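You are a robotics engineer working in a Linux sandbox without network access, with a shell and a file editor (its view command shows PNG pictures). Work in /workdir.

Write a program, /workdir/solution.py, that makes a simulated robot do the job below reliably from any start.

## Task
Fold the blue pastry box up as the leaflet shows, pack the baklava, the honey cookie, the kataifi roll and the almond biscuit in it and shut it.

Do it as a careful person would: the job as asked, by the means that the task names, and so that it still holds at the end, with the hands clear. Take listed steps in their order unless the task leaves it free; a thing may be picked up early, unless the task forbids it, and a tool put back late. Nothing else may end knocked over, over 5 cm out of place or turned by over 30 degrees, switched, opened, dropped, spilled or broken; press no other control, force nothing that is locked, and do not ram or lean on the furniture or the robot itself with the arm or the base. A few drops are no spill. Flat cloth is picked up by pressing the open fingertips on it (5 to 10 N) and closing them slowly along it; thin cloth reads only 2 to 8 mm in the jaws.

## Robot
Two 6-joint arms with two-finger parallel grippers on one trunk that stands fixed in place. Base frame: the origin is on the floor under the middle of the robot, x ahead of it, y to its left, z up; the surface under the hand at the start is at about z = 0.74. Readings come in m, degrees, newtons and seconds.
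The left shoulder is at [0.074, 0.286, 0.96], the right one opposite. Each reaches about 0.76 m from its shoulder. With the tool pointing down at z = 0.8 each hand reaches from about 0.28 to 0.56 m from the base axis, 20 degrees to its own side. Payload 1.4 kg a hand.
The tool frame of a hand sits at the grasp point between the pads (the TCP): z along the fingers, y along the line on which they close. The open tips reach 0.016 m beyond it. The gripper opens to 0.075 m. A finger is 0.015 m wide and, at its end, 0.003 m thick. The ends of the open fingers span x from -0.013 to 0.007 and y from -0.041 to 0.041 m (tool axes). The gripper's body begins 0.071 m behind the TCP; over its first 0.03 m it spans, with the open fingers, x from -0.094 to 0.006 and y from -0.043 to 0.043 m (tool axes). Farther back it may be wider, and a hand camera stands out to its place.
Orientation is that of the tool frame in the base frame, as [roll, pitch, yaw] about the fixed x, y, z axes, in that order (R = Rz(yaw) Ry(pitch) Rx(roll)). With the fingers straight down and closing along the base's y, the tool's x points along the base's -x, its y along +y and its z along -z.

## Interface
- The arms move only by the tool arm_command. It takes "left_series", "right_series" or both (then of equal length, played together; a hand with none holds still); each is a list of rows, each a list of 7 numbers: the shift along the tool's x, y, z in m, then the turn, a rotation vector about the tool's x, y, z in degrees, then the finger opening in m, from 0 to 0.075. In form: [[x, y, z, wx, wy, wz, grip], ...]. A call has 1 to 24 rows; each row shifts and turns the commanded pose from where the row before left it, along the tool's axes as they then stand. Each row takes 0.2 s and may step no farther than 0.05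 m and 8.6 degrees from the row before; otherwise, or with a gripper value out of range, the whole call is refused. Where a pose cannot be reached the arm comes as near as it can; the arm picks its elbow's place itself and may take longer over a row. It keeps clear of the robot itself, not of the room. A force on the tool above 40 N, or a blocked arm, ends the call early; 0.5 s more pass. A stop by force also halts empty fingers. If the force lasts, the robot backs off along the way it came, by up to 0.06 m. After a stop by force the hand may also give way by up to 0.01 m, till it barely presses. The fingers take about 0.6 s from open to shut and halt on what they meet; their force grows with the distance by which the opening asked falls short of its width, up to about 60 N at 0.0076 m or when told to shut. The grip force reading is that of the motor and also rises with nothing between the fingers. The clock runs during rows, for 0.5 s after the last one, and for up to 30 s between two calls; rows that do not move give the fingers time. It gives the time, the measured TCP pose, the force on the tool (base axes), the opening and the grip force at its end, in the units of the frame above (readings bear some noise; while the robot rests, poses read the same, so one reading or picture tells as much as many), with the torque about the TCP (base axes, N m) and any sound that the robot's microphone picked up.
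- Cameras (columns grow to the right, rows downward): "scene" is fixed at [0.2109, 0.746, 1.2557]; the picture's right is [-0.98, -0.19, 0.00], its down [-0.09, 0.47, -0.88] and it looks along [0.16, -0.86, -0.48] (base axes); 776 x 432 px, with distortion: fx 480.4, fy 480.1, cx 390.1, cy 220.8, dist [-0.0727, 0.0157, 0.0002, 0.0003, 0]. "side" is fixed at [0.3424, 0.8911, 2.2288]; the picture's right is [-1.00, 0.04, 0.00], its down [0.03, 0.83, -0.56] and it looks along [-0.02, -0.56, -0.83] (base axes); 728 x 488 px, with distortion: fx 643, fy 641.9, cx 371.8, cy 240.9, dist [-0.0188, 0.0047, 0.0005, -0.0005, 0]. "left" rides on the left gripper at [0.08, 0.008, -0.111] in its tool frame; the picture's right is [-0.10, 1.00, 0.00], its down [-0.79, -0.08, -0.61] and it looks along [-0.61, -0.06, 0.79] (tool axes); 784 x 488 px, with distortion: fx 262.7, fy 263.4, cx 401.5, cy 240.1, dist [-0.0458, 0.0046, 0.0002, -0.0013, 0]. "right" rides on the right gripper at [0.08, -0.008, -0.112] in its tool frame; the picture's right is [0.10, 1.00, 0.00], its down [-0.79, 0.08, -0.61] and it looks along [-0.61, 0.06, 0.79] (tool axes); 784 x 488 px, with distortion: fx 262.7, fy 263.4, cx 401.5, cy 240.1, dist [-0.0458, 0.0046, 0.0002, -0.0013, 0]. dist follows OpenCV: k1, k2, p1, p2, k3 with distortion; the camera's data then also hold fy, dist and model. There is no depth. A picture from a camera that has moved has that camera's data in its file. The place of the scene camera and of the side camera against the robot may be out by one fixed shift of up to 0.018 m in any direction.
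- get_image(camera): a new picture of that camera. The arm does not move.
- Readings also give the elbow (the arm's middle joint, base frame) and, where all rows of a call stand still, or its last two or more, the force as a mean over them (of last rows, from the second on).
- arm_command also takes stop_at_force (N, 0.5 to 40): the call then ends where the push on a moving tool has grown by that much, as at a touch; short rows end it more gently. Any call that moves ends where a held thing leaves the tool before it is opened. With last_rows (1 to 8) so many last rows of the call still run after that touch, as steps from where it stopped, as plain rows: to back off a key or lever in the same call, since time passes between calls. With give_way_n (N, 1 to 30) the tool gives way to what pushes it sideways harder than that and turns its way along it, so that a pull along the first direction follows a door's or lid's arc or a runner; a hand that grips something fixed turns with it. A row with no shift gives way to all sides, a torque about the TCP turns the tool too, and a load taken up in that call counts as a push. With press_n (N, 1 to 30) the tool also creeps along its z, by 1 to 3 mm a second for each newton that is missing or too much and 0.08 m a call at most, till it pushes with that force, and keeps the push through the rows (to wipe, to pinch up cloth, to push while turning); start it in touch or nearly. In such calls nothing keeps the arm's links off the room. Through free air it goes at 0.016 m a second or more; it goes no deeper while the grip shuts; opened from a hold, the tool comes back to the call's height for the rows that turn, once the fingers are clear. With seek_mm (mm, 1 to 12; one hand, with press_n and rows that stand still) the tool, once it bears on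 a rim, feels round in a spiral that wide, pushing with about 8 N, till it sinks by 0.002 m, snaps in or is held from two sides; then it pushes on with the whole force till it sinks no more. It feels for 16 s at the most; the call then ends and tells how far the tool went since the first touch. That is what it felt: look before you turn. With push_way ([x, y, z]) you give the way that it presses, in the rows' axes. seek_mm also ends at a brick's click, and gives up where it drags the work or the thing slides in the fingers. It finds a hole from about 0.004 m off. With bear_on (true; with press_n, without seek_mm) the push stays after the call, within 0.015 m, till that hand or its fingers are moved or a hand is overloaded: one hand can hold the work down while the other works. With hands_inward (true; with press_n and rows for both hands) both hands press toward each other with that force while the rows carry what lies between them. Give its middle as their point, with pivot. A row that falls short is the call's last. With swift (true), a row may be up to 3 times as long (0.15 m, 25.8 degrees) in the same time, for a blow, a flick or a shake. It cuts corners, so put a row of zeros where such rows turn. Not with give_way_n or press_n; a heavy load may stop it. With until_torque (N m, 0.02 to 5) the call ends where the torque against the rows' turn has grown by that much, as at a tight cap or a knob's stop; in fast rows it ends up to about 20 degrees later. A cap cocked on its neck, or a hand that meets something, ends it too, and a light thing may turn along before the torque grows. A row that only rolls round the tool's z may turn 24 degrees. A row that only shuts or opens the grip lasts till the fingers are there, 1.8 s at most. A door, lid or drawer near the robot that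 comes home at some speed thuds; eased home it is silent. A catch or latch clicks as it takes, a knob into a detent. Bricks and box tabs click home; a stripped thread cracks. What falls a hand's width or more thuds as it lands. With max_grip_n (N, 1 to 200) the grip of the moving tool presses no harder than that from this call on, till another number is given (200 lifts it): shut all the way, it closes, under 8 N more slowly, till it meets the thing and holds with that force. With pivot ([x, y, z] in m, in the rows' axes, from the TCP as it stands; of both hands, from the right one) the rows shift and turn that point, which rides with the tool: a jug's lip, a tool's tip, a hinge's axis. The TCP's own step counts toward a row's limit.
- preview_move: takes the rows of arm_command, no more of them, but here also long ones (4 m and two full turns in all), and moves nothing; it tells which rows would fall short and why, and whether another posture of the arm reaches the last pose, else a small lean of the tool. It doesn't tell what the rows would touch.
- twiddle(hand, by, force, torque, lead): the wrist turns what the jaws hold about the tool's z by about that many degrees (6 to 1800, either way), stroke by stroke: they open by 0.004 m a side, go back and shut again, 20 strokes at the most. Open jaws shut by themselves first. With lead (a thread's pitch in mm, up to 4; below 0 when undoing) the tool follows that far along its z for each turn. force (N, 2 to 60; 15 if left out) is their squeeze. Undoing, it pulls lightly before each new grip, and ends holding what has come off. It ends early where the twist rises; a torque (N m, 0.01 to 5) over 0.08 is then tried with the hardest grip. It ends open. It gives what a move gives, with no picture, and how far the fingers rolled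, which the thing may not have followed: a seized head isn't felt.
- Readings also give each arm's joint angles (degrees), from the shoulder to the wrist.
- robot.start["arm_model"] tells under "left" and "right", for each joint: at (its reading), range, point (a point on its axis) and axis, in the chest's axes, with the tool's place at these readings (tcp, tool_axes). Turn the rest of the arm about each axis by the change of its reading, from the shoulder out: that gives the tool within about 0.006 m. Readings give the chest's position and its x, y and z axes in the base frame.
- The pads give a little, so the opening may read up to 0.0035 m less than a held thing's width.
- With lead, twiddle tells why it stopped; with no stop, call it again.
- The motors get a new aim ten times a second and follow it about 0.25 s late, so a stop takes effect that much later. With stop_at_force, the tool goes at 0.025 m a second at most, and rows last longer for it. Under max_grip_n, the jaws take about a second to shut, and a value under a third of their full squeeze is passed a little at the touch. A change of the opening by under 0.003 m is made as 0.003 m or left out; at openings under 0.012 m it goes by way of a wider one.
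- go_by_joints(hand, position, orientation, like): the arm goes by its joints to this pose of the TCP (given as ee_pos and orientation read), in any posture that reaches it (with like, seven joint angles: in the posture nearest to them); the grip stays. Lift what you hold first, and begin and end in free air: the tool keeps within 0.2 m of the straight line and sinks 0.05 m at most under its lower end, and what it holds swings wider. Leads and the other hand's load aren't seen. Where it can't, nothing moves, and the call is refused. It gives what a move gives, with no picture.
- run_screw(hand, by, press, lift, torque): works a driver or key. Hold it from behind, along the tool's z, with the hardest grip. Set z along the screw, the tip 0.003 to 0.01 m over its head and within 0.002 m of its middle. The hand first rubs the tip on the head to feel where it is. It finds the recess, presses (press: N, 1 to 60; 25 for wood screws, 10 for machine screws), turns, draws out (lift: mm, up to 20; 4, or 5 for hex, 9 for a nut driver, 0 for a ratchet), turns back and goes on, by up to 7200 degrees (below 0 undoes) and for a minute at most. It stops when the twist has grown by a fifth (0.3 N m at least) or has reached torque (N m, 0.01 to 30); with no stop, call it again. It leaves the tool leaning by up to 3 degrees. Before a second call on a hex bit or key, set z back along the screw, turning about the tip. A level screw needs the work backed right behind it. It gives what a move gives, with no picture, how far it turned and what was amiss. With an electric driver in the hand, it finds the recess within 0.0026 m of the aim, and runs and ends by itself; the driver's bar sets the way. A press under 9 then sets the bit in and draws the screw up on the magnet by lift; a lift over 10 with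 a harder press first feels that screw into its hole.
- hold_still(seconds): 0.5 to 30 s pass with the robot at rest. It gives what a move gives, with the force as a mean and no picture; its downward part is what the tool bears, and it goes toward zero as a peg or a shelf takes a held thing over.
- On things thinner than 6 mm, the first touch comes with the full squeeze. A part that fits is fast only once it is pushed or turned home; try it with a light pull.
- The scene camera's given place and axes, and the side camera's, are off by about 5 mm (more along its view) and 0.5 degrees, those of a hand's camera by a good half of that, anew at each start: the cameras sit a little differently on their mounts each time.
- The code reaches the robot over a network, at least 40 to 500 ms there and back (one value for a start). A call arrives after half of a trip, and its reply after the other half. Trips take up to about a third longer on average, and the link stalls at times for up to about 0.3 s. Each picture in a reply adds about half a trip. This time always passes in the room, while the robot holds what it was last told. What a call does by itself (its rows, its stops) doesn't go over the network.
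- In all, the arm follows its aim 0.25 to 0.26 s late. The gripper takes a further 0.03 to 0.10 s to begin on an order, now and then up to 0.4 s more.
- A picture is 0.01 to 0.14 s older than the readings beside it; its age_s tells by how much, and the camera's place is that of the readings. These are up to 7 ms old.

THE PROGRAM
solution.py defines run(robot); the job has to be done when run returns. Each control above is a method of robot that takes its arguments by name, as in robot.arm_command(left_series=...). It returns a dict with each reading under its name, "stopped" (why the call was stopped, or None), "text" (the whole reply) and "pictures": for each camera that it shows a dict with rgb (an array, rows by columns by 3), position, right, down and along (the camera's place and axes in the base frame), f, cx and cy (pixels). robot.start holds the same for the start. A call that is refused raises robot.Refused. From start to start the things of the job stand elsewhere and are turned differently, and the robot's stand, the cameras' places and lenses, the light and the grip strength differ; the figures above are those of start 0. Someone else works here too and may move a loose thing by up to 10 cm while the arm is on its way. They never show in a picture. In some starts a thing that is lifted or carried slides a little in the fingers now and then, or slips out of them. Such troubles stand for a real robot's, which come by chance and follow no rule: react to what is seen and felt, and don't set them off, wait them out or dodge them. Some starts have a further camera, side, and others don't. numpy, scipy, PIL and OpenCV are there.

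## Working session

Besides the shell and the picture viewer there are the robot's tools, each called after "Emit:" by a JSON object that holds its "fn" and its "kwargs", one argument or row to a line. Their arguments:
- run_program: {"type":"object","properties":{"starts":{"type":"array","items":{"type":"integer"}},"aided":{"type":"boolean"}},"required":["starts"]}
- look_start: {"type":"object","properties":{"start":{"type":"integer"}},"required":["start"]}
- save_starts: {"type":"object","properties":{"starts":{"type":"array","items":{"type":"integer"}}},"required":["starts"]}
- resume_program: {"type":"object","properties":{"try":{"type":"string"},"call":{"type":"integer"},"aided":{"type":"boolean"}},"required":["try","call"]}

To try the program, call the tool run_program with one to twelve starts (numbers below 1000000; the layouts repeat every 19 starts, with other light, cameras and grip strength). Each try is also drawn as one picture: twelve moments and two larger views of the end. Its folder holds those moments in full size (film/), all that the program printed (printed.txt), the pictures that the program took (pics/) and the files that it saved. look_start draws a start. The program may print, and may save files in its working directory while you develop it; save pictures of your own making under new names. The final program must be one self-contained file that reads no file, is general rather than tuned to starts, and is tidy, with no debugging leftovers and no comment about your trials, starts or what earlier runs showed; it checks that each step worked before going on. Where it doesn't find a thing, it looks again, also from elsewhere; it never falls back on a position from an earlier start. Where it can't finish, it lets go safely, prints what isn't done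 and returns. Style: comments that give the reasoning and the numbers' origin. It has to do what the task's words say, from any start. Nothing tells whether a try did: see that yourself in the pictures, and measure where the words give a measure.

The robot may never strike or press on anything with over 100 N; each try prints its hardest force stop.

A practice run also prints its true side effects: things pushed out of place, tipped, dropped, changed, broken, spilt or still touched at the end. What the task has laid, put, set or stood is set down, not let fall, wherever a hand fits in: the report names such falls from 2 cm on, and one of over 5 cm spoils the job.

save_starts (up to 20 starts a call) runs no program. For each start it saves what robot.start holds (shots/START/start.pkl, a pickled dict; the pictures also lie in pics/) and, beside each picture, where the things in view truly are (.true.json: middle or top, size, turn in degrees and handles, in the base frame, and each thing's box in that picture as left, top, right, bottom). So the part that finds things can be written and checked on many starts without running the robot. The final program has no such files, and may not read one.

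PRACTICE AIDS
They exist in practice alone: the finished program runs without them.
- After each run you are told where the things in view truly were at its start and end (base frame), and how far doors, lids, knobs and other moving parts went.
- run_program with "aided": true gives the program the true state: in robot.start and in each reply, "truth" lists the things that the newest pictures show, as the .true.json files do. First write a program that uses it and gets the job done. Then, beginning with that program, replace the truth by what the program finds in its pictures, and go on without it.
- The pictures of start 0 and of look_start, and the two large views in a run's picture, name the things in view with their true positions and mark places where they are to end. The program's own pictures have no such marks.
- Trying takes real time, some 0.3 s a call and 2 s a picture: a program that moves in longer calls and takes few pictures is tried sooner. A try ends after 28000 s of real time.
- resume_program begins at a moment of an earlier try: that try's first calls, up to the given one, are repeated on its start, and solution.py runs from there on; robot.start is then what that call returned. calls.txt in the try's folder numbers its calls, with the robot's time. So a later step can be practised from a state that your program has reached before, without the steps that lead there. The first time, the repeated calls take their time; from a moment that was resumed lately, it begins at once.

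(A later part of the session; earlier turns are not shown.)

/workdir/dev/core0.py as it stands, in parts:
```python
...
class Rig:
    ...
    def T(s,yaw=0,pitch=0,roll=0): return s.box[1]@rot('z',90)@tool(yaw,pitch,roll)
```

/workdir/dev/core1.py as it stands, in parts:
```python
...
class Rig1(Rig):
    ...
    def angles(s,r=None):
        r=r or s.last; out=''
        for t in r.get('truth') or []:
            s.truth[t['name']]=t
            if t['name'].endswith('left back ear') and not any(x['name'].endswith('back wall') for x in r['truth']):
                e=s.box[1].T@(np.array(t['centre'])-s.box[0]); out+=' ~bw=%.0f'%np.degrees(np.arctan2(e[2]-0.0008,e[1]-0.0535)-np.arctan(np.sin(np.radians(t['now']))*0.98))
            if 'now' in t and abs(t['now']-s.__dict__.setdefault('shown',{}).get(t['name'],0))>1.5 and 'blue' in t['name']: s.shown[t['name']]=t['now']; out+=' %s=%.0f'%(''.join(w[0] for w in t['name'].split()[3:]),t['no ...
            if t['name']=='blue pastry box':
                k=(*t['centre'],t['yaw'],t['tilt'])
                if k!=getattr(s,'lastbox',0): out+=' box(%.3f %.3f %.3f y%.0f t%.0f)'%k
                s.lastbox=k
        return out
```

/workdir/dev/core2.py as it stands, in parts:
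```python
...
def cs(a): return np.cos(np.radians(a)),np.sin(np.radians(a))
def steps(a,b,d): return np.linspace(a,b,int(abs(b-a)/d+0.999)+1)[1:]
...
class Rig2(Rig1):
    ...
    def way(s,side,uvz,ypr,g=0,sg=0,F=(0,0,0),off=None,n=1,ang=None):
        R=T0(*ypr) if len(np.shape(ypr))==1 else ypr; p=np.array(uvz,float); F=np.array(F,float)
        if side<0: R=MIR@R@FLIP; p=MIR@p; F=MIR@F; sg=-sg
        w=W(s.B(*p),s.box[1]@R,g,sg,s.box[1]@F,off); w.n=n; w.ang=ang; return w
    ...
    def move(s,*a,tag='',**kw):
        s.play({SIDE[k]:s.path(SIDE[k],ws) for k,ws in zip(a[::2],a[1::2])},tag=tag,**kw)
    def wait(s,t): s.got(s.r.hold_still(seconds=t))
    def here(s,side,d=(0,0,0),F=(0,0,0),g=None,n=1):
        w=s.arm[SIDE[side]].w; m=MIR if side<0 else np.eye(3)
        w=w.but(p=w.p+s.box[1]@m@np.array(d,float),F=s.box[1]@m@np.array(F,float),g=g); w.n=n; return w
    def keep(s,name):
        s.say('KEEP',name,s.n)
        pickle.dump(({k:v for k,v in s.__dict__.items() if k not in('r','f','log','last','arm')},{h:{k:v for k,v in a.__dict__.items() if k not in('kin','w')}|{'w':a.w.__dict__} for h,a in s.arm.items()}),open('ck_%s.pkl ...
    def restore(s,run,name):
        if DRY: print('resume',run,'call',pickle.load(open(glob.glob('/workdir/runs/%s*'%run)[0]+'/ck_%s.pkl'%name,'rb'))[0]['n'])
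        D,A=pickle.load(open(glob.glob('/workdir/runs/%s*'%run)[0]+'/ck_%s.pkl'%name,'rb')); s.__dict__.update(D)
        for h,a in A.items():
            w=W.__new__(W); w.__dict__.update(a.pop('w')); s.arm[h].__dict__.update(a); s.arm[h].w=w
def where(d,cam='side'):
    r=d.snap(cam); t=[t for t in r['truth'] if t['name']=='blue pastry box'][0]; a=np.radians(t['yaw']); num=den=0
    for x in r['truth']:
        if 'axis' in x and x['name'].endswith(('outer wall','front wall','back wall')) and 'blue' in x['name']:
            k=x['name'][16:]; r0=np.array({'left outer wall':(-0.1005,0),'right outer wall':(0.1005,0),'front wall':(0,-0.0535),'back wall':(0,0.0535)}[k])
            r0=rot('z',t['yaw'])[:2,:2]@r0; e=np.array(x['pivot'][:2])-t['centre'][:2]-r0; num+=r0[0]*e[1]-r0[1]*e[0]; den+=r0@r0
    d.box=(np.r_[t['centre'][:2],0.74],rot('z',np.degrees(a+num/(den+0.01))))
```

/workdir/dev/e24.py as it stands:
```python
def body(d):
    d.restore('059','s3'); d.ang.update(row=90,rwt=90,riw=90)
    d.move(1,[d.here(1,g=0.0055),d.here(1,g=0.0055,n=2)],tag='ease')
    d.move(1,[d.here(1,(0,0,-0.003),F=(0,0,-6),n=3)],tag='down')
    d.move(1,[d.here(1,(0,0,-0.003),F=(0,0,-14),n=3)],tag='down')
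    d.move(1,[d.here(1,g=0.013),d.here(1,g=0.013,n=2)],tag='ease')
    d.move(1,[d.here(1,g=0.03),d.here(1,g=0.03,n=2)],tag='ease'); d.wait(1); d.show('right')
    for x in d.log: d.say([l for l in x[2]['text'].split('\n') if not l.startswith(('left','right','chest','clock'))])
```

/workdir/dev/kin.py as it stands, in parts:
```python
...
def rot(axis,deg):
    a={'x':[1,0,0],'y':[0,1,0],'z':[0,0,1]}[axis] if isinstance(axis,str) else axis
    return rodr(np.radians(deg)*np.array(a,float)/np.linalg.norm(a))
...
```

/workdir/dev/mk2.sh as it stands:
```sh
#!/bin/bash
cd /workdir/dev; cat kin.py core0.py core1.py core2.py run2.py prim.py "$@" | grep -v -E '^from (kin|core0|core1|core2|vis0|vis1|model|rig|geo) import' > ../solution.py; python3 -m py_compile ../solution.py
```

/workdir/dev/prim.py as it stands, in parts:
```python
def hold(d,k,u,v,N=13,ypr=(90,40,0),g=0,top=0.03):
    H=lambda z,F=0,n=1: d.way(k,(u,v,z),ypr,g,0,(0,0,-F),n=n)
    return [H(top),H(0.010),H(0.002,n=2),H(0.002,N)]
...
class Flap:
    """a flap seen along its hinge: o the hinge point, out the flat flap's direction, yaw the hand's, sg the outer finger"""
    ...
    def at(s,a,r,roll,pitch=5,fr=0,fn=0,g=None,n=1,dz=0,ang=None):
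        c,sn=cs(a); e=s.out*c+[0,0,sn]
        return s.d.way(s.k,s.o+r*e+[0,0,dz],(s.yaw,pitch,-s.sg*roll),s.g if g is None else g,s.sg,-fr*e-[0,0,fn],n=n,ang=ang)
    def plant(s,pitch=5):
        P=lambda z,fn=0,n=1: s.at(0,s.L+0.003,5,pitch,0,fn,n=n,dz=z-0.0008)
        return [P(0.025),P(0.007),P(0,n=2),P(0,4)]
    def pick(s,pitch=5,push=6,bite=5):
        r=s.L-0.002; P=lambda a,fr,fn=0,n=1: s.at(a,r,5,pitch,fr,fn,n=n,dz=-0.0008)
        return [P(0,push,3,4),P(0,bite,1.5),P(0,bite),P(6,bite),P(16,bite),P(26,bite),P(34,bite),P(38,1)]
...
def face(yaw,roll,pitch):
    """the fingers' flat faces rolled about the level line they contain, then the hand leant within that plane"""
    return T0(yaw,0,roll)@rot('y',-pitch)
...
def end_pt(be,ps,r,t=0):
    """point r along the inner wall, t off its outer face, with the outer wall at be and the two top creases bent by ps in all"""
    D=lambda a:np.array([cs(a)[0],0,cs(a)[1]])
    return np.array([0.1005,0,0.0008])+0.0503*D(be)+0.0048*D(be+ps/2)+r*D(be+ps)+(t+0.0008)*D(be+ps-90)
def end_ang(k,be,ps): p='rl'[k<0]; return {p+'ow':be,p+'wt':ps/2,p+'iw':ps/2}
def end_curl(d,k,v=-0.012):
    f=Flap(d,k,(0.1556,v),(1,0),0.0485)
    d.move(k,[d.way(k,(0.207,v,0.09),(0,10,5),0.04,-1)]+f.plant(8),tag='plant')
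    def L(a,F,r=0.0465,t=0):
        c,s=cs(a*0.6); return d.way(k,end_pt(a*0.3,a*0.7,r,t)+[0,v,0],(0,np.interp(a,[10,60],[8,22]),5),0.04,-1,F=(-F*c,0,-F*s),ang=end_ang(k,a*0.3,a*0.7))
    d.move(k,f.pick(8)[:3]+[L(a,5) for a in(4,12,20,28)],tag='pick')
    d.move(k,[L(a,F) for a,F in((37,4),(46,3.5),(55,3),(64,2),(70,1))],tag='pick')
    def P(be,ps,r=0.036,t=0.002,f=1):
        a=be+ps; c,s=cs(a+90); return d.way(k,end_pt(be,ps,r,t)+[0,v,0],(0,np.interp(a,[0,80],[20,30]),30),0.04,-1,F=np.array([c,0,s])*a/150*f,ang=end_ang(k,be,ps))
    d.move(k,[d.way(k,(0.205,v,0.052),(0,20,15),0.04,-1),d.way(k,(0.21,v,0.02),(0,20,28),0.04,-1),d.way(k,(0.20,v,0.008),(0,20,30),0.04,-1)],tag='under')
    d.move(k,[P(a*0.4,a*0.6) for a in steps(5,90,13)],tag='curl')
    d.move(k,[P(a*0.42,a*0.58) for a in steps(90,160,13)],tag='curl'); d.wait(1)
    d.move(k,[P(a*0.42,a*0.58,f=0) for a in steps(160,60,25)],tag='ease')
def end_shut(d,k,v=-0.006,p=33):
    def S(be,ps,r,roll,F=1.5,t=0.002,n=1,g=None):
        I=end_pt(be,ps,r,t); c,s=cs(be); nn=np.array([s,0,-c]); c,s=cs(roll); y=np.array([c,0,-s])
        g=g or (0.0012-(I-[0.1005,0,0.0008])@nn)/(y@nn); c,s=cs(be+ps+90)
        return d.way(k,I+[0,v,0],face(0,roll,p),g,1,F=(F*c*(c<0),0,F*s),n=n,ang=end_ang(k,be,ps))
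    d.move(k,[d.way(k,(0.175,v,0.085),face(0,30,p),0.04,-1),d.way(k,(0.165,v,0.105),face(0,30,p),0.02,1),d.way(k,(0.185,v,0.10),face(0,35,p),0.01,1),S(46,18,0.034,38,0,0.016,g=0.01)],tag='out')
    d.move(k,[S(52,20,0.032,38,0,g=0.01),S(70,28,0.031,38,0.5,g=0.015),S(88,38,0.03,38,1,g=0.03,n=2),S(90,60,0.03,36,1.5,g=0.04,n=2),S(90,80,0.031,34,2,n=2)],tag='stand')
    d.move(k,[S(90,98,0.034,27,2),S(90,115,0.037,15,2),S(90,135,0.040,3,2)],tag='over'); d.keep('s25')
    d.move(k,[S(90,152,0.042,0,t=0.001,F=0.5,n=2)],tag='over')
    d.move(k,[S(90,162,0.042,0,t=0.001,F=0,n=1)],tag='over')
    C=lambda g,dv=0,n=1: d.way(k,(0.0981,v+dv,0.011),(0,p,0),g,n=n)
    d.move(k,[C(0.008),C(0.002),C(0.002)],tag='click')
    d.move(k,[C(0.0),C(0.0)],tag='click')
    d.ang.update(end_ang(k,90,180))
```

Emit:
{"fn": "resume_program", "kwargs": {
  "try": "059_start18",
  "call": 94,
  "aided": true
}}

```text
start 18: the program ran to its end; ended at 198 s after 6 calls; force stops 0; side effects: sweet box is still touched; sweet box left front ear is still touched; sweet box left back ear is still touched; sweet box left side is still touched; picture: runs/062_start18/film.png
truly, at the start (base frame, m): blue pastry box middle [0.408, -0.043, 0.741], turned -97.0 degrees; baklava middle [0.404, 0.317, 0.759], turned -5.0 degrees; blue pastry box inside top [0.412, -0.043, 0.742], turned -97.0 degrees; honey cookie middle [0.416, 0.392, 0.759], turned -12.0 degrees; kataifi roll middle [0.54, -0.393, 0.759], turned -2.0 degrees; almond biscuit middle [0.536, -0.318, 0.759], turned 5.0 degrees; blue pastry box right front ear middle [0.316, -0.153, 0.741], turned to -0.0 degrees (shut 90.0, open 0.0); blue pastry box right outer wall middle [0.392, -0.168, 0.741], turned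 to 0.0 degrees (shut 90.0, open 0.0); blue pastry box front wall middle [0.331, -0.033, 0.741], turned to 0.0 degrees (shut 90.0, open 0.0); blue pastry box right wall top middle [0.388, -0.195, 0.741], turned to 0.0 degrees (shut 90.0, open 0.0); blue pastry box left front ear middle [0.348, 0.088, 0.741], turned to -0.0 degrees (shut 90.0, open 0.0); blue pastry box right inner wall middle [0.385, -0.221, 0.741], turned to 0.0 degrees (shut 90.0, open 0.0); blue pastry box right back ear middle [0.469, -0.173, 0.741], turned to 0.0 degrees (shut 90.0, open 0.0); blue pastry box left outer wall middle [0.424, 0.082, 0.741], turned to 0.0 degrees (shut 90.0, open 0.0); blue pastry box left wall top middle [0.428, 0.109, 0.741], turned to 0.0 degrees (shut 90.0, open 0.0); blue pastry box back wall middle [0.486, -0.053, 0.741], turned to -0.0 degrees (shut 90.0, open 0.0)
truly, at the end (base frame, m): blue pastry box middle [0.413, -0.048, 0.741], turned -92.0 degrees; baklava middle [0.404, 0.317, 0.759], turned -5.0 degrees; blue pastry box inside top [0.417, -0.048, 0.742], turned -92.0 degrees; honey cookie middle [0.416, 0.392, 0.759], turned -12.0 degrees; kataifi roll middle [0.54, -0.393, 0.759], turned -2.0 degrees; almond biscuit middle [0.536, -0.318, 0.759], turned 5.0 degrees; blue pastry box right outer wall middle [0.41, -0.149, 0.766], turned to 89.5 degrees (shut 90.0, open 0.0); blue pastry box right inner wall middle [0.41, -0.145, 0.766], turned to 90.1 degrees (shut 90.0, open 0.0); blue pastry box right front ear middle [0.379, -0.146, 0.765], turned to 89.5 degrees (shut 90.0, open 0.0); blue pastry box left back ear middle [0.446, 0.049, 0.764], turned to 89.8 degrees (shut 90.0, open 0.0); blue pastry box left outer wall middle [0.417, 0.078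, 0.741], turned to 0.0 degrees (shut 90.0, open 0.0); blue pastry box left front ear middle [0.385, 0.051, 0.765], turned to 89.8 degrees (shut 90.0, open 0.0); blue pastry box right wall top middle [0.41, -0.147, 0.791], turned to 90.3 degrees (shut 90.0, open 0.0); blue pastry box left wall top middle [0.418, 0.105, 0.741], turned to 0.6 degrees (shut 90.0, open 0.0); blue pastry box left inner wall middle [0.418, 0.132, 0.741], turned to -0.0 degrees (shut 90.0, open 0.0); blue pastry box left lid wing middle [0.469, 0.061, 0.845], turned to 0.0 degrees (shut 90.0, open 0.0)
truly, parts that move: blue pastry box right front ear turns from 90 (shut) to 0 (open) degrees: -0 at the start, -0 to 89.5 on the way, 89.5 at the end; blue pastry box right outer wall turns from 90 (shut) to 0 (open) degrees: 0 at the start, 0 to 89.9 on the way, 89.5 at the end; blue pastry box front wall turns from 90 (shut) to 0 (open) degrees: 0 at the start, 0 to 0 on the way, 0 at the end; blue pastry box right wall top turns from 90 (shut) to 0 (open) degrees: 0 at the start, 0 to 90.4 on the way, 90.3 at the end; blue pastry box left front ear turns from 90 (shut) to 0 (open) degrees: -0 at the start, -0 to 89.8 on the way, 89.8 at the end; blue pastry box right inner wall turns from 90 (shut) to 0 (open) degrees: 0 at the start, 0 to 107.4 on the way, 90.1 at the end; blue pastry box right back ear turns from 90 (shut) to 0 (open) degrees: 0 at the start, 0 to 0 on the way, 0 at the end; blue pastry box left outer wall turns from 90 (shut) to 0 (open) degrees: 0 at the start, 0 to 0 on the way, 0 at the end
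```

```bash
cd /workdir && cat $(ls -d runs/*|tail -1)/log.txt
```

```text
95 ease r [99 -4 14] e [-1  3  3] F [0 1 1] w6/6  ~bw=91
96 down r [99 -5 12] e [0 2 4] F [ 1  0 10] w6/6  riw=92 rwt=89 ~bw=91 heard: click, click
97 down r [100 -10  -2] e [ 1 -3 -7] F [ 0  1 16] w6/6  riw=90 ~bw=91 rwt=90
98 ease r [100  -7   0] e [ 1  0 -5] F [ 2 -1  4] w11/0  ~bw=91
99 ease r [102  -7   1] e [ 3  0 -4] F [1 2 0] w30/0  ~bw=91
100  r [102  -7   1] e [ 3  0 -4] F [2 0 1] w30/0  ~bw=91
[]
['heard: click, click']
[]
[]
[]
[]
```

```bash
cd /workdir/dev && python3 - <<'E'
s=open('prim.py').read()
i=s.index("    d.move(k,[S(90,98,0.034,27,2)")
s=s[:i]+'''    d.move(k,[S(90,98,0.034,27,2),S(90,115,0.037,15,2),S(90,135,0.040,3,2),S(90,152,0.042,0,t=0.001,F=0.5,n=2),S(90,162,0.042,0,t=0.001,F=0)],tag='over')
    C=lambda g,z=0.011,F=0,n=1: d.way(k,(0.0981,v,z),(0,p,0),g,F=(0,0,-F),n=n)
    d.move(k,[C(0.008),C(0.001),C(0.001,n=2)],tag='shut')
    d.move(k,[C(0.0055),C(0.0055,n=2),C(0.0055,0.008,6,3),C(0.0055,0.004,9,3)],tag='click')
    d.ang.update(end_ang(k,90,180))
def end_hold(d,k,v=-0.006,p=33):
    C=lambda g,z=0.011,F=0,n=1: d.way(k,(0.0981,v,z),(0,p,0),g,F=(0,0,-F),n=n)
    return [C(0.0055,0.002,12,2),C(0.002,0.002,12)]
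def leave_clamp(d,k): return [d.here(k,F=(0,0,-2),g=0.02),d.here(k,g=0.035,n=2),d.here(k,(0,-0.02,0.06)),d.way(k,(0.16,-0.01,0.09),(0,25,5),0.04,-1)]
'''
open('prim.py','w').write(s)
open('e24.py','w').write('''def body(d):
    d.restore('057','s2'); d.ang.update(row=46,rwt=11,riw=7)
    end_shut(d,1); d.move(1,end_hold(d,1),tag='hold'); d.move(-1,leave_clamp(d,-1),tag='leave'); where(d); d.keep('s3')
    end_curl(d,-1); where(d); d.keep('s4')
    end_shut(d,-1); where(d); d.keep('s5')
''')
E
./mk2.sh e24.py && python3 dry2.py
```

```text
resume 057 call 86
out (6): l:lfe -4 f-1_1 0;
stand (8): l:lfe -4 f-1_1 0; r:riw -2 f1_1 2;
over (8): l:lfe -4 f-1_1 0; r:row 0 f-1_1 6; r:rwt 1 f-1_1 6;
shut (4): l:lfe -4 f-1_1 0; r:row -3 f-1_1 2; r:rwt -2 f-1_2 2; r:riw -4 f1_1 0; r:rfe -3 f1_1 2;
click (9): l:lfe -4 f-1_1 0; r:row -0 f-1_3 8; r:rwt 0 f-1_2 6; r:riw -4 f1_2 8; r:rfe -1 f1_1 6;
hold (3): l:lfe -4 f-1_1 0; r:row -2 f-1_3 2; r:rwt -1 f1_2 2; r:riw -2 f1_1 2; r:rfe -3 f1_1 2;
leave (9): l:lfe -2 f-1_1 0; r:row -2 f-1_3 0; r:rwt -1 f1_2 0; r:riw -2 f1_1 0; r:rfe -3 f1_1 0;
plant (8): r:row -2 f-1_3 0; r:rwt -1 f1_2 0; r:riw -2 f1_1 0; r:rfe -3 f1_1 0; dishl 4 f1_2 dish 6;
pick (10): dishl 5 f1_2 dish 0; r:row -2 f-1_3 0; r:rwt -1 f1_2 0; r:riw -2 f1_1 0; r:rfe -3 f1_1 0;
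pick (5): r:row -2 f-1_3 0; r:rwt -1 f1_2 0; r:riw -2 f1_1 0; r:rfe -3 f1_1 0;
under (5): r:row -2 f-1_3 0; r:rwt -1 f1_2 0; r:riw -2 f1_1 0; r:rfe -3 f1_1 0; dishl -1 f1_2 dish 4;
curl (7): r:row -2 f-1_3 0; r:rwt -1 f1_2 0; r:riw -2 f1_1 0; r:rfe -3 f1_1 0; l:liw 1 f1_1 2;
curl (6): r:row -2 f-1_3 0; r:rwt -1 f1_2 0; r:riw -2 f1_1 0; r:rfe -3 f1_1 0;
ease (4): r:row -2 f-1_3 0; r:rwt -1 f1_2 0; r:riw -2 f1_1 0; r:rfe -3 f1_1 0;
out (6): r:row -2 f-1_3 0; r:rwt -1 f1_2 0; r:riw -2 f1_1 0; r:rfe -3 f1_1 0;
stand (8): l:liw -2 f-1_1 2; r:row -2 f-1_3 0; r:rwt -1 f1_2 0; r:riw -2 f1_1 0; r:rfe -3 f1_1 0;
over (8): r:row -2 f-1_3 0; r:rwt -1 f1_2 0; r:riw -2 f1_1 0; r:rfe -3 f1_1 0; l:low 0 f1_2 6; l:lwt 1 f1_1 6;
shut (4): l:low -3 f1_2 2; l:lwt -2 f1_2 2; l:liw -4 f-1_1 0; l:lfe -3 f-1_1 2; r:row -2 f-1_3 0; r:rwt -1 f1_2 0; r:riw -2 f1_1 0; r:rfe -3 f1_1 0;
click (9): l:low -0 f1_2 0; l:lwt 0 f1_2 6; l:liw -4 f-1_2 8; l:lfe -1 f-1_1 6; r:row -2 f-1_3 0; r:rwt -1 f1_2 0; r:riw -2 f1_1 0; r:rfe -3 f1_1 0;
dry run over, 40 s
```

Emit:
{"fn": "resume_program", "kwargs": {
  "try": "057_start18",
  "call": 86,
  "aided": true
}}

```text
start 18: the program ran to its end; ended at 223 s after 23 calls; force stops 0; side effects: sweet box right side is still touched; sweet box right inner is still touched; sweet box left roll is still touched; sweet box left inner is still touched; picture: runs/063_start18/film.png
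truly, at the start (base frame, m): blue pastry box middle [0.408, -0.043, 0.741], turned -97.0 degrees; baklava middle [0.404, 0.317, 0.759], turned -5.0 degrees; blue pastry box inside top [0.412, -0.043, 0.742], turned -97.0 degrees; honey cookie middle [0.416, 0.392, 0.759], turned -12.0 degrees; kataifi roll middle [0.54, -0.393, 0.759], turned -2.0 degrees; almond biscuit middle [0.536, -0.318, 0.759], turned 5.0 degrees; blue pastry box right front ear middle [0.316, -0.153, 0.741], turned to -0.0 degrees (shut 90.0, open 0.0); blue pastry box right outer wall middle [0.392, -0.168, 0.741], turned to 0.0 degrees (shut 90.0, open 0.0); blue pastry box front wall middle [0.331, -0.033, 0.741], turned to 0.0 degrees (shut 90.0, open 0.0); blue pastry box right wall top middle [0.388, -0.195, 0.741], turned to 0.0 degrees (shut 90.0, open 0.0); blue pastry box left front ear middle [0.348, 0.088, 0.741], turned to -0.0 degrees (shut 90.0, open 0.0); blue pastry box right inner wall middle [0.385, -0.221, 0.741], turned to 0.0 degrees (shut 90.0, open 0.0); blue pastry box right back ear middle [0.469, -0.173, 0.741], turned to 0.0 degrees (shut 90.0, open 0.0); blue pastry box left outer wall middle [0.424, 0.082, 0.741], turned to 0.0 degrees (shut 90.0, open 0.0); blue pastry box left wall top middle [0.428, 0.109, 0.741], turned to 0.0 degrees (shut 90.0, open 0.0); blue pastry box back wall middle [0.486, -0.053, 0.741], turned to -0.0 degrees (shut 90.0, open 0.0)
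truly, at the end (base frame, m): blue pastry box middle [0.419, -0.037, 0.741], turned -93.0 degrees; baklava middle [0.404, 0.317, 0.759], turned -5.0 degrees; blue pastry box inside top [0.423, -0.037, 0.742], turned -93.0 degrees; honey cookie middle [0.416, 0.392, 0.759], turned -12.0 degrees; kataifi roll middle [0.54, -0.393, 0.759], turned -2.0 degrees; almond biscuit middle [0.536, -0.318, 0.759], turned 5.0 degrees; blue pastry box right inner wall middle [0.414, -0.133, 0.766], turned to 90.1 degrees (shut 90.0, open 0.0); blue pastry box right outer wall middle [0.414, -0.138, 0.766], turned to 89.5 degrees (shut 90.0, open 0.0); blue pastry box left wall top middle [0.424, 0.062, 0.791], turned to 100.0 degrees (shut 90.0, open 0.0); blue pastry box right front ear middle [0.383, -0.134, 0.765], turned to 89.4 degrees (shut 90.0, open 0.0); blue pastry box right wall top middle [0.414, -0.136, 0.791], turned to 90.4 degrees (shut 90.0, open 0.0); blue pastry box left inner wall middle [0.423, 0.036, 0.783], turned to 7.7 degrees (shut 90.0, open 0.0); blue pastry box right back ear middle [0.444, -0.137, 0.764], turned to 89.5 degrees (shut 90.0, open 0.0); blue pastry box left outer wall middle [0.424, 0.064, 0.766], turned to 89.5 degrees (shut 90.0, open 0.0); blue pastry box left front ear middle [0.393, 0.06, 0.765], turned to 96.7 degrees (shut 90.0, open 0.0); blue pastry box left back ear middle [0.455, 0.055, 0.764], turned to 102.3 degrees (shut 90.0, open 0.0)
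truly, parts that move: blue pastry box right front ear turns from 90 (shut) to 0 (open) degrees: -0 at the start, -0 to 100.6 on the way, 89.4 at the end; blue pastry box right outer wall turns from 90 (shut) to 0 (open) degrees: 0 at the start, 0 to 90.5 on the way, 89.5 at the end; blue pastry box front wall turns from 90 (shut) to 0 (open) degrees: 0 at the start, 0 to 0 on the way, 0 at the end; blue pastry box right wall top turns from 90 (shut) to 0 (open) degrees: 0 at the start, 0 to 102.4 on the way, 90.4 at the end; blue pastry box left front ear turns from 90 (shut) to 0 (open) degrees: -0 at the start, -0 to 100.9 on the way, 96.7 at the end; blue pastry box right inner wall turns from 90 (shut) to 0 (open) degrees: 0 at the start, 0 to 106.9 on the way, 90.1 at the end; blue pastry box right back ear turns from 90 (shut) to 0 (open) degrees: 0 at the start, 0 to 92.4 on the way, 89.5 at the end; blue pastry box left outer wall turns from 90 (shut) to 0 (open) degrees: 0 at the start, -9.5 to 90.8 on the way, 89.5 at the end
```

```bash
cd /workdir && cat $(ls -d runs/*|tail -1)/log.txt
```

```text
87 out r [168  -5  62] e [ 0  1 -2] F [0 0 2] w10/0  ~bw=91
88 stand r [68 -6 61] e [ 1  0 -2] F [ 1 -1  2] w40/0  rwt=54 riw=19 ~bw=91 row=90 rbe=92
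89 over r [81 -4 13] e [0 2 1] F [1 0 3] w21/1  riw=56 rwt=102 rfe=92 ~bw=91
90 shut r [97 -4 14] e [-1  2  3] F [-1  1  2] w6/19  box(0.413 -0.048 0.741 y-92 t0) riw=107 rwt=73 rfe=90 ~bw=90 rbe=90
91 click r [98 -5 12] e [0 1 8] F [ 1 -6 21] w6/20  riw=102 rwt=79 ~bw=90
92 hold r [99 -5 11] e [1 1 9] F [ 1 -5 24] w6/30  riw=93 rwt=88 ~bw=90 heard: click, click
93 leave l [-161  -13   86] e [-1 -3 -4] F [-2 -2 -2] w40/0  box(0.407 -0.032 0.746 y-88 t3) lfe=87 ~bw=92
94 snap side   ~bw=92
KEEP s3 94
95 plant l [-206  -12   -1] e [ 1  0 -1] F [-1 -1  8] w40/0  box(0.408 -0.032 0.745 y-89 t3) liw=3 low=-10
96 pick l [-196  -11   29] e [ 0  1 -2] F [-6  5  0] w40/3  box(0.409 -0.033 0.745 y-89 t2) liw=11 lwt=11 low=-1 ~bw=77
97 pick l [-165  -16   62] e [ 2 -4 -4] F [ 0 -2 -2] w40/0  box(0.410 -0.033 0.745 y-89 t2) liw=6 lwt=9 ~bw=76
98 under l [-199  -15    7] e [ 1 -3 -1] F [-2 -1  2] w40/0 
99 curl l [-150  -13   69] e [-4 -1 -1] F [-1  2 -1] w40/0  box(0.411 -0.033 0.746 y-89 t3) riw=91 rwt=90 liw=23 lwt=30 low=27
100 curl l [-89 -13  64] e [-4 -1 -3] F [-3 -2  2] w40/0  box(0.411 -0.033 0.744 y-90 t2) lwt=79 low=61 ~bw=74
102 ease l [-169   -9   56] e [1 3 1] F [ 0 -2  1] w40/0  box(0.411 -0.033 0.745 y-90 t2) liw=10 lwt=41 low=30 ~bw=73
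103 snap side   ~bw=73
KEEP s4 103
104 out l [-169   -7   61] e [-1 -1 -3] F [-1  0  2] w9/0  box(0.412 -0.033 0.745 y-90 t2)
105 stand l [-62  -5  76] e [ 6  1 14] F [-4 -5 12] w42/0  box(0.414 -0.034 0.741 y-91 t0) lwt=63 low=91 lfe=94 ~bw=85 lbe=94
106 over l [-70  12  50] e [11 18 37] F [-2 -7 19] w21/1  box(0.418 -0.037 0.741 y-93 t0) lwt=97 liw=7 lfe=101 ~bw=70 lbe=102
107 shut l [-89  13  49] e [ 9 19 38] F [-1 -6 15] w0/40  box(0.419 -0.037 0.741 y-93 t0) lwt=99 liw=4 ~bw=70 lbe=104
108 click l [-88  12  44] e [10 18 40] F [ -4 -10  30] w6/2  liw=8 lfe=97 ~bw=68 lbe=102
109 snap side   ~bw=68
KEEP s5 109
```

```bash
cd /workdir/dev && python3 - <<'E'
s=open('prim.py').read()
s=s.replace('''    d.move(k,[C(0.0055),C(0.0055,n=2),C(0.0055,0.008,6,3),C(0.0055,0.004,9,3)],tag='click')''','''    d.move(k,[C(0,n=2),C(0,0.008,6,3),C(0,0.002,10,4)],tag='click',max_grip_n=6)''')
s=s.replace("d.move(k,[C(0.008),C(0.001),C(0.001,n=2)],tag='shut')","d.move(k,[C(0.008),C(0),C(0,n=2)],tag='shut')")
s=s.replace("return [C(0.0055,0.002,12,2),C(0.002,0.002,12)]","return [C(0.012,0.002,6),C(0.012,0.002,6,2),C(0.012,0.002,12,2),C(0.002,0.002,12)]")
open('prim.py','w').write(s)
s=open('core1.py').read()
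s=s.replace("""e=s.box[1].T@(np.array(t['centre'])-s.box[0]);""","""bx=([x for x in r['truth'] if x['name']=='blue pastry box'] or [s.truth.get('blue pastry box')])[0]; e=rot('z',bx['yaw']).T@(np.array(t['centre'])-bx['centre']+[0,0,0.0008]);""")
s=s.replace("out+=' ~bw=%.0f'%np.degrees(np.arctan2(e[2]-0.0008,e[1]-0.0535)-np.arctan(np.sin(np.radians(t['now']))*0.98))","bw=np.degrees(np.arctan2(e[2]-0.0008,e[1]-0.0535)-np.arctan(np.sin(np.radians(t['now']))*0.98)); out+=' ~bw=%.0f'%bw if abs(bw-getattr(s,'bw',0))>3 else ''; s.bw=bw")
open('core1.py','w').write(s)
s=open('e24.py').read()
s=s.replace("tag='hold')","tag='hold',max_grip_n=200)")
open('e24.py','w').write(s)
E
./mk2.sh e24.py && python3 dry2.py | tail -1
```

```text
dry run over, 40 s
```

Emit:
{"fn": "resume_program", "kwargs": {
  "try": "057_start18",
  "call": 86,
  "aided": true
}}

```text
start 18: the program ran to its end; ended at 219 s after 23 calls; force stops 0; side effects: sweet box is still touched; sweet box left front ear is still touched; sweet box right side is still touched; sweet box right inner is still touched; sweet box left back ear is still touched; picture: runs/064_start18/film.png
truly, at the start (base frame, m): blue pastry box middle [0.408, -0.043, 0.741], turned -97.0 degrees; baklava middle [0.404, 0.317, 0.759], turned -5.0 degrees; blue pastry box inside top [0.412, -0.043, 0.742], turned -97.0 degrees; honey cookie middle [0.416, 0.392, 0.759], turned -12.0 degrees; kataifi roll middle [0.54, -0.393, 0.759], turned -2.0 degrees; almond biscuit middle [0.536, -0.318, 0.759], turned 5.0 degrees; blue pastry box right front ear middle [0.316, -0.153, 0.741], turned to -0.0 degrees (shut 90.0, open 0.0); blue pastry box right outer wall middle [0.392, -0.168, 0.741],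 turned to 0.0 degrees (shut 90.0, open 0.0); blue pastry box front wall middle [0.331, -0.033, 0.741], turned to 0.0 degrees (shut 90.0, open 0.0); blue pastry box right wall top middle [0.388, -0.195, 0.741], turned to 0.0 degrees (shut 90.0, open 0.0); blue pastry box left front ear middle [0.348, 0.088, 0.741], turned to -0.0 degrees (shut 90.0, open 0.0); blue pastry box right inner wall middle [0.385, -0.221, 0.741], turned to 0.0 degrees (shut 90.0, open 0.0); blue pastry box right back ear middle [0.469, -0.173, 0.741], turned to 0.0 degrees (shut 90.0, open 0.0); blue pastry box left outer wall middle [0.424, 0.082, 0.741], turned to 0.0 degrees (shut 90.0, open 0.0); blue pastry box left wall top middle [0.428, 0.109, 0.741], turned to 0.0 degrees (shut 90.0, open 0.0); blue pastry box back wall middle [0.486, -0.053, 0.741], turned to -0.0 degrees (shut 90.0, open 0.0)
truly, at the end (base frame, m): blue pastry box middle [0.41, -0.041, 0.741], turned -91.0 degrees; baklava middle [0.404, 0.317, 0.759], turned -5.0 degrees; honey cookie middle [0.416, 0.392, 0.759], turned -12.0 degrees; kataifi roll middle [0.54, -0.393, 0.759], turned -2.0 degrees; almond biscuit middle [0.536, -0.318, 0.759], turned 5.0 degrees; blue pastry box right outer wall middle [0.408, -0.142, 0.766], turned to 89.5 degrees (shut 90.0, open 0.0); blue pastry box right inner wall middle [0.408, -0.138, 0.766], turned to 90.9 degrees (shut 90.0, open 0.0); blue pastry box left front ear middle [0.382, 0.057, 0.764], turned to 91.1 degrees (shut 90.0, open 0.0); blue pastry box right front ear middle [0.378, -0.139, 0.764], turned to 89.5 degrees (shut 90.0, open 0.0); blue pastry box right wall top middle [0.408, -0.14, 0.791], turned to 89.7 degrees (shut 90.0, open 0.0); blue pastry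 box left outer wall middle [0.413, 0.085, 0.741], turned to 0.0 degrees (shut 90.0, open 0.0); blue pastry box right back ear middle [0.438, -0.141, 0.764], turned to 89.5 degrees (shut 90.0, open 0.0); blue pastry box left back ear middle [0.442, 0.057, 0.764], turned to 89.0 degrees (shut 90.0, open 0.0); blue pastry box left wall top middle [0.413, 0.112, 0.741], turned to 2.9 degrees (shut 90.0, open 0.0); blue pastry box left inner wall middle [0.414, 0.139, 0.743], turned to 1.0 degrees (shut 90.0, open 0.0); blue pastry box front wall middle [0.357, -0.04, 0.766], turned to 90.1 degrees (shut 90.0, open 0.0)
truly, parts that move: blue pastry box right front ear turns from 90 (shut) to 0 (open) degrees: -0 at the start, -0 to 100.6 on the way, 89.5 at the end; blue pastry box right outer wall turns from 90 (shut) to 0 (open) degrees: 0 at the start, 0 to 90.5 on the way, 89.5 at the end; blue pastry box front wall turns from 90 (shut) to 0 (open) degrees: 0 at the start, 0 to 90.1 on the way, 90.1 at the end; blue pastry box right wall top turns from 90 (shut) to 0 (open) degrees: 0 at the start, 0 to 102.6 on the way, 89.7 at the end; blue pastry box left front ear turns from 90 (shut) to 0 (open) degrees: -0 at the start, -0 to 91.2 on the way, 91.1 at the end; blue pastry box right inner wall turns from 90 (shut) to 0 (open) degrees: 0 at the start, 0 to 107.7 on the way, 90.9 at the end; blue pastry box right back ear turns from 90 (shut) to 0 (open) degrees: 0 at the start, 0 to 92.5 on the way, 89.5 at the end; blue pastry box left outer wall turns from 90 (shut) to 0 (open) degrees: 0 at the start, -5.7 to 0.4 on the way, 0 at the end
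```

```bash
cd /workdir && cat $(ls -d runs/*|tail -1)/log.txt
```

```text
87 out r [168  -7  61] e [ 0 -1 -3] F [ 0 -1  1] w10/0  ~bw=92
88 stand r [68 -6 61] e [ 0  0 -2] F [ 1 -1  1] w40/0  rwt=54 riw=20 row=90 rbe=92
89 over r [81 -4 14] e [0 2 1] F [0 0 3] w21/1  riw=55 rwt=103 rfe=93
90 shut r [97 -4 15] e [-1  2  4] F [-1  0  3] w6/39  box(0.413 -0.048 0.741 y-92 t0) riw=108 rwt=73 rfe=90 rbe=90
91 click r [98 -7 -1] e [ 0 -1 -3] F [ 0  0 12] w6/4  riw=90 rwt=90 heard: click, click
92 hold r [98 -9 -1] e [ 0 -3 -3] F [ 0 -1 15] w6/31 
93 leave l [-161  -12   86] e [-1 -2 -4] F [ 0 -2 -2] w40/0  box(0.407 -0.039 0.744 y-90 t2) lfe=87 ~bw=88
94 snap side  
KEEP s3 94
95 plant l [-207  -13   -1] e [ 0 -1 -1] F [-1  1  9] w40/0  low=-6
96 pick l [-194  -10   29] e [ 2  2 -2] F [-3  4  1] w40/2  box(0.409 -0.041 0.743 y-91 t1) liw=14 lwt=14 low=0
97 pick l [-164  -16   61] e [ 3 -4 -4] F [-1  1 -2] w40/0  lwt=3 liw=1
98 under l [-200  -13    7] e [ 0 -1 -1] F [0 0 2] w40/0  low=-3 fw=88
99 curl l [-144  -15   70] e [ 2 -3  0] F [-1  0 -1] w40/0  box(0.410 -0.041 0.743 y-91 t1) low=-2
100 curl l [-87 -18  61] e [-2 -6 -6] F [-2 -2  0] w40/0 
102 ease l [-169   -7   58] e [1 5 2] F [ 0 -1  0] w40/0 
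103 snap side  
KEEP s4 103
104 out l [-169   -6   63] e [-1  0 -1] F [0 0 1] w9/0 
105 stand l [-74 -15  48] e [ -6  -9 -15] F [-1 -2  1] w42/0 
106 over l [-80  -8  10] e [ 1 -2 -2] F [2 1 0] w21/0 
107 shut l [-96  -9   8] e [ 2 -3 -3] F [4 2 0] w1/52  box(0.410 -0.041 0.742 y-91 t1) lfe=91
108 click l [-96  -9   2] e [ 2 -3  0] F [-1 -3 17] w2/9  box(0.410 -0.041 0.741 y-91 t0) low=0
109 snap side  
KEEP s5 109
```

```bash
cd /workdir/dev && python3 - <<'E'
s=open('prim.py').read()
i=s.index("def end_curl"); j=s.index("def end_shut")
s=s[:i]+'''def end_curl(d,k,v=-0.012):
    f=Flap(d,k,(0.1556,v),(1,0),0.0485)
    d.move(k,[d.way(k,(0.207,v,0.09),(0,10,5),0.04,-1)]+f.plant(8),tag='plant')
    d.move(k,f.pick(8)[:3]+[f.at(a,0.0465,roll,p,5,dz=-0.001) for a,roll,p in((5,5,8),(13,9,9),(21,15,11),(27,21,13))],tag='pick')
    U=lambda u,z,F,n=1: d.way(k,(u,v,z),(0,18,30),0.04,-1,F=(-F,0,0),n=n)
    d.move(k,[U(0.191,0.023,4),U(0.181,0.024,3,2),U(0.172,0.027,2),U(0.168,0.04,1)],tag='under')
    def P(be,ps,r=0.036,t=0.002,f=1):
        a=be+ps; c,s=cs(a+90); return d.way(k,end_pt(be,ps,r,t)+[0,v,0],(0,np.interp(a,[0,80],[20,30]),30),0.04,-1,F=np.array([c,0,s])*a/150*f,ang=end_ang(k,be,ps))
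    d.move(k,[P(a*0.42,a*0.58) for a in steps(60,160,13)],tag='curl'); d.wait(1)
    d.move(k,[P(a*0.42,a*0.58,f=0) for a in steps(160,60,25)],tag='ease')
'''+s[j:]
open('prim.py','w').write(s)
open('e24.py','w').write('''def body(d):
    d.restore('057','s2'); d.ang.update(row=46,rwt=11,riw=7)
    end_shut(d,1)
    d.move(1,[d.here(1,g=0.02,n=2),d.here(1,(0,0,0.075),g=0.02),d.way(1,(0.06,0,0.085),(45,25,0))]+hold(d,1,0.04,-0.004,18,(90,35,0),top=0.075),tag='hold',max_grip_n=200)
    d.move(-1,leave_clamp(d,-1),tag='leave'); where(d); d.keep('s3')
    end_curl(d,-1); where(d); d.keep('s4')
    end_shut(d,-1); where(d); d.keep('s5')
''')
E
./mk2.sh e24.py && python3 dry2.py | tail -14
```

```text
stand (8): l:lfe -4 f-1_1 0; r:riw -2 f1_1 2;
over (8): l:lfe -4 f-1_1 0; r:row 0 f-1_1 6; r:rwt 1 f-1_1 6;
shut (4): l:lfe -4 f-1_1 0; r:row -3 f-1_1 2; r:rwt -3 f-1_2 2; r:riw -4 f1_1 0; r:rfe -3 f1_1 2;
click (9): l:lfe -4 f-1_1 0; r:row -3 f-1_1 4; r:rwt -3 f-1_2 0; r:riw -5 f1_2 8; r:rfe -3 f1_1 6;
hold (26): l:lfe -4 f-1_1 0; r:row 0 f-1_3 0; r:rwt 1 f1_1 0; r:riw 0 f1_1 0; r:rfe -1 f1_1 0; hands 20 l4 f1_3 14;
leave (9): hands 26 body f-1_3 0; l:lfe -2 f-1_1 0;
plant (8): dishl 4 f1_2 dish 6;
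pick (10): dishl 5 f1_2 dish 0;
curl (9): hands 17 f-1_3 f-1_3 8;
stand (8): l:liw -2 f-1_1 2;
over (8): hands 12 body f-1_3 4; l:low 0 f1_2 6; l:lwt 1 f1_1 6;
shut (4): hands 21 body f-1_3 0; l:low -3 f1_1 2; l:lwt -3 f1_2 2; l:liw -4 f-1_1 0; l:lfe -3 f-1_1 2;
click (9): hands 21 body f-1_3 0; l:low -3 f1_1 0; l:lwt -3 f1_2 0; l:liw -5 f-1_2 8; l:lfe -3 f-1_1 6;
dry run over, 41 s
```

```bash
cd /workdir/dev && python3 - <<'E'
s=open('prim.py').read()
i=s.index("def end_hold"); j=s.index("def leave_clamp")
s=s[:i]+'''def end_hold(d,k,v=-0.006,p=33):
    C=lambda u,g,z,F=0,n=1: d.way(k,(u,v,z),face(0,-3,p),g,1,F=(0,0,-F),n=n)
    return [d.here(k,g=0.016,n=2),C(0.088,0.02,0.008),C(0.048,0.065,0.008,n=4),C(0.048,0.065,0.002,n=2),C(0.048,0.065,0.002,16)]
'''+s[j:]
open('prim.py','w').write(s)
s=open('e24.py').read().split('\n')
s[3]="    d.move(1,end_hold(d,1),tag='hold',max_grip_n=200)"
open('e24.py','w').write('\n'.join(s))
E
./mk2.sh e24.py && python3 dry2.py | tail -12 | grep -o -E '^[a-z]+|hands[^;]*'| tr '\n' ' '
```

```text
over shut click hold leave plant pick stand over shut click dry 
```

Emit:
{"fn": "resume_program", "kwargs": {
  "try": "057_start18",
  "call": 86,
  "aided": true
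}}

```text
start 18: the program ran to its end; ended at 216 s after 21 calls; force stops 0; side effects: sweet box is still touched; sweet box left inner is still touched; picture: runs/065_start18/film.png
truly, at the start (base frame, m): blue pastry box middle [0.408, -0.043, 0.741], turned -97.0 degrees; baklava middle [0.404, 0.317, 0.759], turned -5.0 degrees; blue pastry box inside top [0.412, -0.043, 0.742], turned -97.0 degrees; honey cookie middle [0.416, 0.392, 0.759], turned -12.0 degrees; kataifi roll middle [0.54, -0.393, 0.759], turned -2.0 degrees; almond biscuit middle [0.536, -0.318, 0.759], turned 5.0 degrees; blue pastry box right front ear middle [0.316, -0.153, 0.741], turned to -0.0 degrees (shut 90.0, open 0.0); blue pastry box right outer wall middle [0.392, -0.168, 0.741], turned to 0.0 degrees (shut 90.0, open 0.0); blue pastry box front wall middle [0.331, -0.033, 0.741], turned to 0.0 degrees (shut 90.0, open 0.0); blue pastry box right wall top middle [0.388, -0.195, 0.741], turned to 0.0 degrees (shut 90.0, open 0.0); blue pastry box left front ear middle [0.348, 0.088, 0.741], turned to -0.0 degrees (shut 90.0, open 0.0); blue pastry box right inner wall middle [0.385, -0.221, 0.741], turned to 0.0 degrees (shut 90.0, open 0.0); blue pastry box right back ear middle [0.469, -0.173, 0.741], turned to 0.0 degrees (shut 90.0, open 0.0); blue pastry box left outer wall middle [0.424, 0.082, 0.741], turned to 0.0 degrees (shut 90.0, open 0.0); blue pastry box left wall top middle [0.428, 0.109, 0.741], turned to 0.0 degrees (shut 90.0, open 0.0); blue pastry box back wall middle [0.486, -0.053, 0.741], turned to -0.0 degrees (shut 90.0, open 0.0)
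truly, at the end (base frame, m): blue pastry box middle [0.405, -0.042, 0.741], turned -88.0 degrees; baklava middle [0.404, 0.317, 0.759], turned -5.0 degrees; honey cookie middle [0.416, 0.392, 0.759], turned -12.0 degrees; kataifi roll middle [0.54, -0.393, 0.759], turned -2.0 degrees; almond biscuit middle [0.536, -0.318, 0.759], turned 5.0 degrees; blue pastry box right inner wall middle [0.408, -0.138, 0.766], turned to 89.6 degrees (shut 90.0, open 0.0); blue pastry box right front ear middle [0.377, -0.141, 0.765], turned to 89.5 degrees (shut 90.0, open 0.0); blue pastry box left wall top middle [0.402, 0.056, 0.79], turned to 100.5 degrees (shut 90.0, open 0.0); blue pastry box right outer wall middle [0.408, -0.143, 0.766], turned to 89.5 degrees (shut 90.0, open 0.0); blue pastry box left inner wall middle [0.403, 0.029, 0.785], turned to 0.0 degrees (shut 90.0, open 0.0); blue pastry box right wall top middle [0.408, -0.14, 0.791], turned to 90.5 degrees (shut 90.0, open 0.0); blue pastry box left outer wall middle [0.402, 0.059, 0.766], turned to 91.0 degrees (shut 90.0, open 0.0); blue pastry box left back ear middle [0.434, 0.05, 0.764], turned to 109.0 degrees (shut 90.0, open 0.0); blue pastry box right back ear middle [0.438, -0.139, 0.764], turned to 89.5 degrees (shut 90.0, open 0.0); blue pastry box left lid wing middle [0.456, 0.071, 0.845], turned to 0.0 degrees (shut 90.0, open 0.0); blue pastry box left front ear middle [0.37, 0.05, 0.765], turned to 104.9 degrees (shut 90.0, open 0.0)
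truly, parts that move: blue pastry box right front ear turns from 90 (shut) to 0 (open) degrees: -0 at the start, -0 to 100.6 on the way, 89.5 at the end; blue pastry box right outer wall turns from 90 (shut) to 0 (open) degrees: 0 at the start, 0 to 90.5 on the way, 89.5 at the end; blue pastry box front wall turns from 90 (shut) to 0 (open) degrees: 0 at the start, 0 to 87.7 on the way, 87.7 at the end; blue pastry box right wall top turns from 90 (shut) to 0 (open) degrees: 0 at the start, 0 to 102.6 on the way, 90.5 at the end; blue pastry box left front ear turns from 90 (shut) to 0 (open) degrees: -0 at the start, -0 to 104.9 on the way, 104.9 at the end; blue pastry box right inner wall turns from 90 (shut) to 0 (open) degrees: 0 at the start, 0 to 107.3 on the way, 89.6 at the end; blue pastry box right back ear turns from 90 (shut) to 0 (open) degrees: 0 at the start, 0 to 92.5 on the way, 89.5 at the end; blue pastry box left outer wall turns from 90 (shut) to 0 (open) degrees: 0 at the start, 0 to 91 on the way, 91 at the end
```

```bash
cd /workdir && cat $(ls -d runs/*|tail -1)/log.txt
```

```text
87 out r [168  -7  61] e [ 0 -1 -3] F [ 0 -1  1] w10/0  ~bw=92
88 stand r [68 -6 61] e [ 0  0 -2] F [ 1 -1  1] w40/0  rwt=54 riw=20 row=90 rbe=92
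89 over r [81 -4 14] e [0 2 1] F [0 0 3] w21/1  riw=55 rwt=103 rfe=93
90 shut r [97 -4 15] e [-2  2  4] F [-1  1  3] w6/16  box(0.413 -0.048 0.741 y-92 t0) riw=107 rwt=73 rfe=90 rbe=90
91 click r [98 -8 -1] e [ 0 -2 -3] F [ 0  0 12] w6/4  riw=90 rwt=91 heard: click, click
92 hold r [ 55 -12  -3] e [ 7 -6 -5] F [ 0  0 19] w65/0 
93 leave l [-161  -13   86] e [-1 -3 -4] F [-1 -3 -2] w40/0  box(0.404 -0.041 0.741 y-88 t0) fw=88 lfe=87
94 snap side  
KEEP s3 94
95 plant l [-207  -13   -1] e [ 0 -1 -1] F [-2 -3  8] w40/0 
96 pick l [-197  -13   18] e [ 0 -1 -3] F [-2  4  0] w40/2  liw=9 lwt=9 low=2
97 under l [-175  -13   37] e [-7 -1 -3] F [-2 -1 -1] w40/0  liw=41 lwt=20 low=0
98 curl l [-85 -12  65] e [ 0  0 -2] F [-3 -3  3] w40/0  liw=67 lwt=22 low=70
100 ease l [-168  -12   55] e [2 0 0] F [ 1 -1  2] w40/0  liw=34 lwt=9 low=35
101 snap side  
KEEP s4 101
102 out l [-167   -9   61] e [ 1 -3 -3] F [ 0 -1  2] w10/0 
103 stand l [-63  -1  79] e [ 4  5 16] F [-5 -5 13] w40/0  box(0.405 -0.042 0.741 y-88 t0) liw=40 lwt=22 low=91 lfe=97 lbe=97
104 over l [-71  23  50] e [11 29 38] F [-2 -3 14] w21/0  lwt=85 liw=27 lbe=106 lfe=104
105 shut l [-90  22  49] e [ 8 28 38] F [-1 -2 13] w0/38  lwt=89 liw=20 lbe=108
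106 click l [-93  21  43] e [ 5 27 41] F [-6 -8 32] w0/38  lwt=100 liw=0
107 snap side  
KEEP s5 107
```

```bash
cd /workdir/dev && python3 - <<'E'
s=open('prim.py').read()
s=s.replace("[S(52,20,0.032,38,0,g=0.01),S(70,28,0.031,38,0.5,g=0.015),S(88,38,0.03,38,1,g=0.03,n=2),S(90,60,0.03,36,1.5,g=0.04,n=2),S(90,80,0.031,34,2,n=2)]","[S(52,20,0.032,38,0,g=0.02),S(70,28,0.031,38,0.5,g=0.04,n=2),S(88,38,0.03,38,0.5,g=0.055,n=2),S(90,60,0.03,36,1,g=0.058,n=2),S(90,80,0.031,34,1.5,g=0.052,n=2)]")
s=s.replace("C(0.088,0.02,0.008),C(0.048,0.065,0.008,n=4),","C(0.088,0.02,0.018,n=2),C(0.048,0.065,0.018,n=3),C(0.048,0.065,0.009),")
open('prim.py','w').write(s)
open('e24.py','w').write('''def body(d):
    d.restore('065','s4')
    end_shut(d,-1); where(d); d.keep('s5')
''')
E
./mk2.sh e24.py && python3 dry2.py | head -3
```

```text
resume 065 call 101
stand (9): l:liw 2 f-1_1 0;
over (8): l:low 0 f1_2 7; l:lwt 1 f1_1 6;
```

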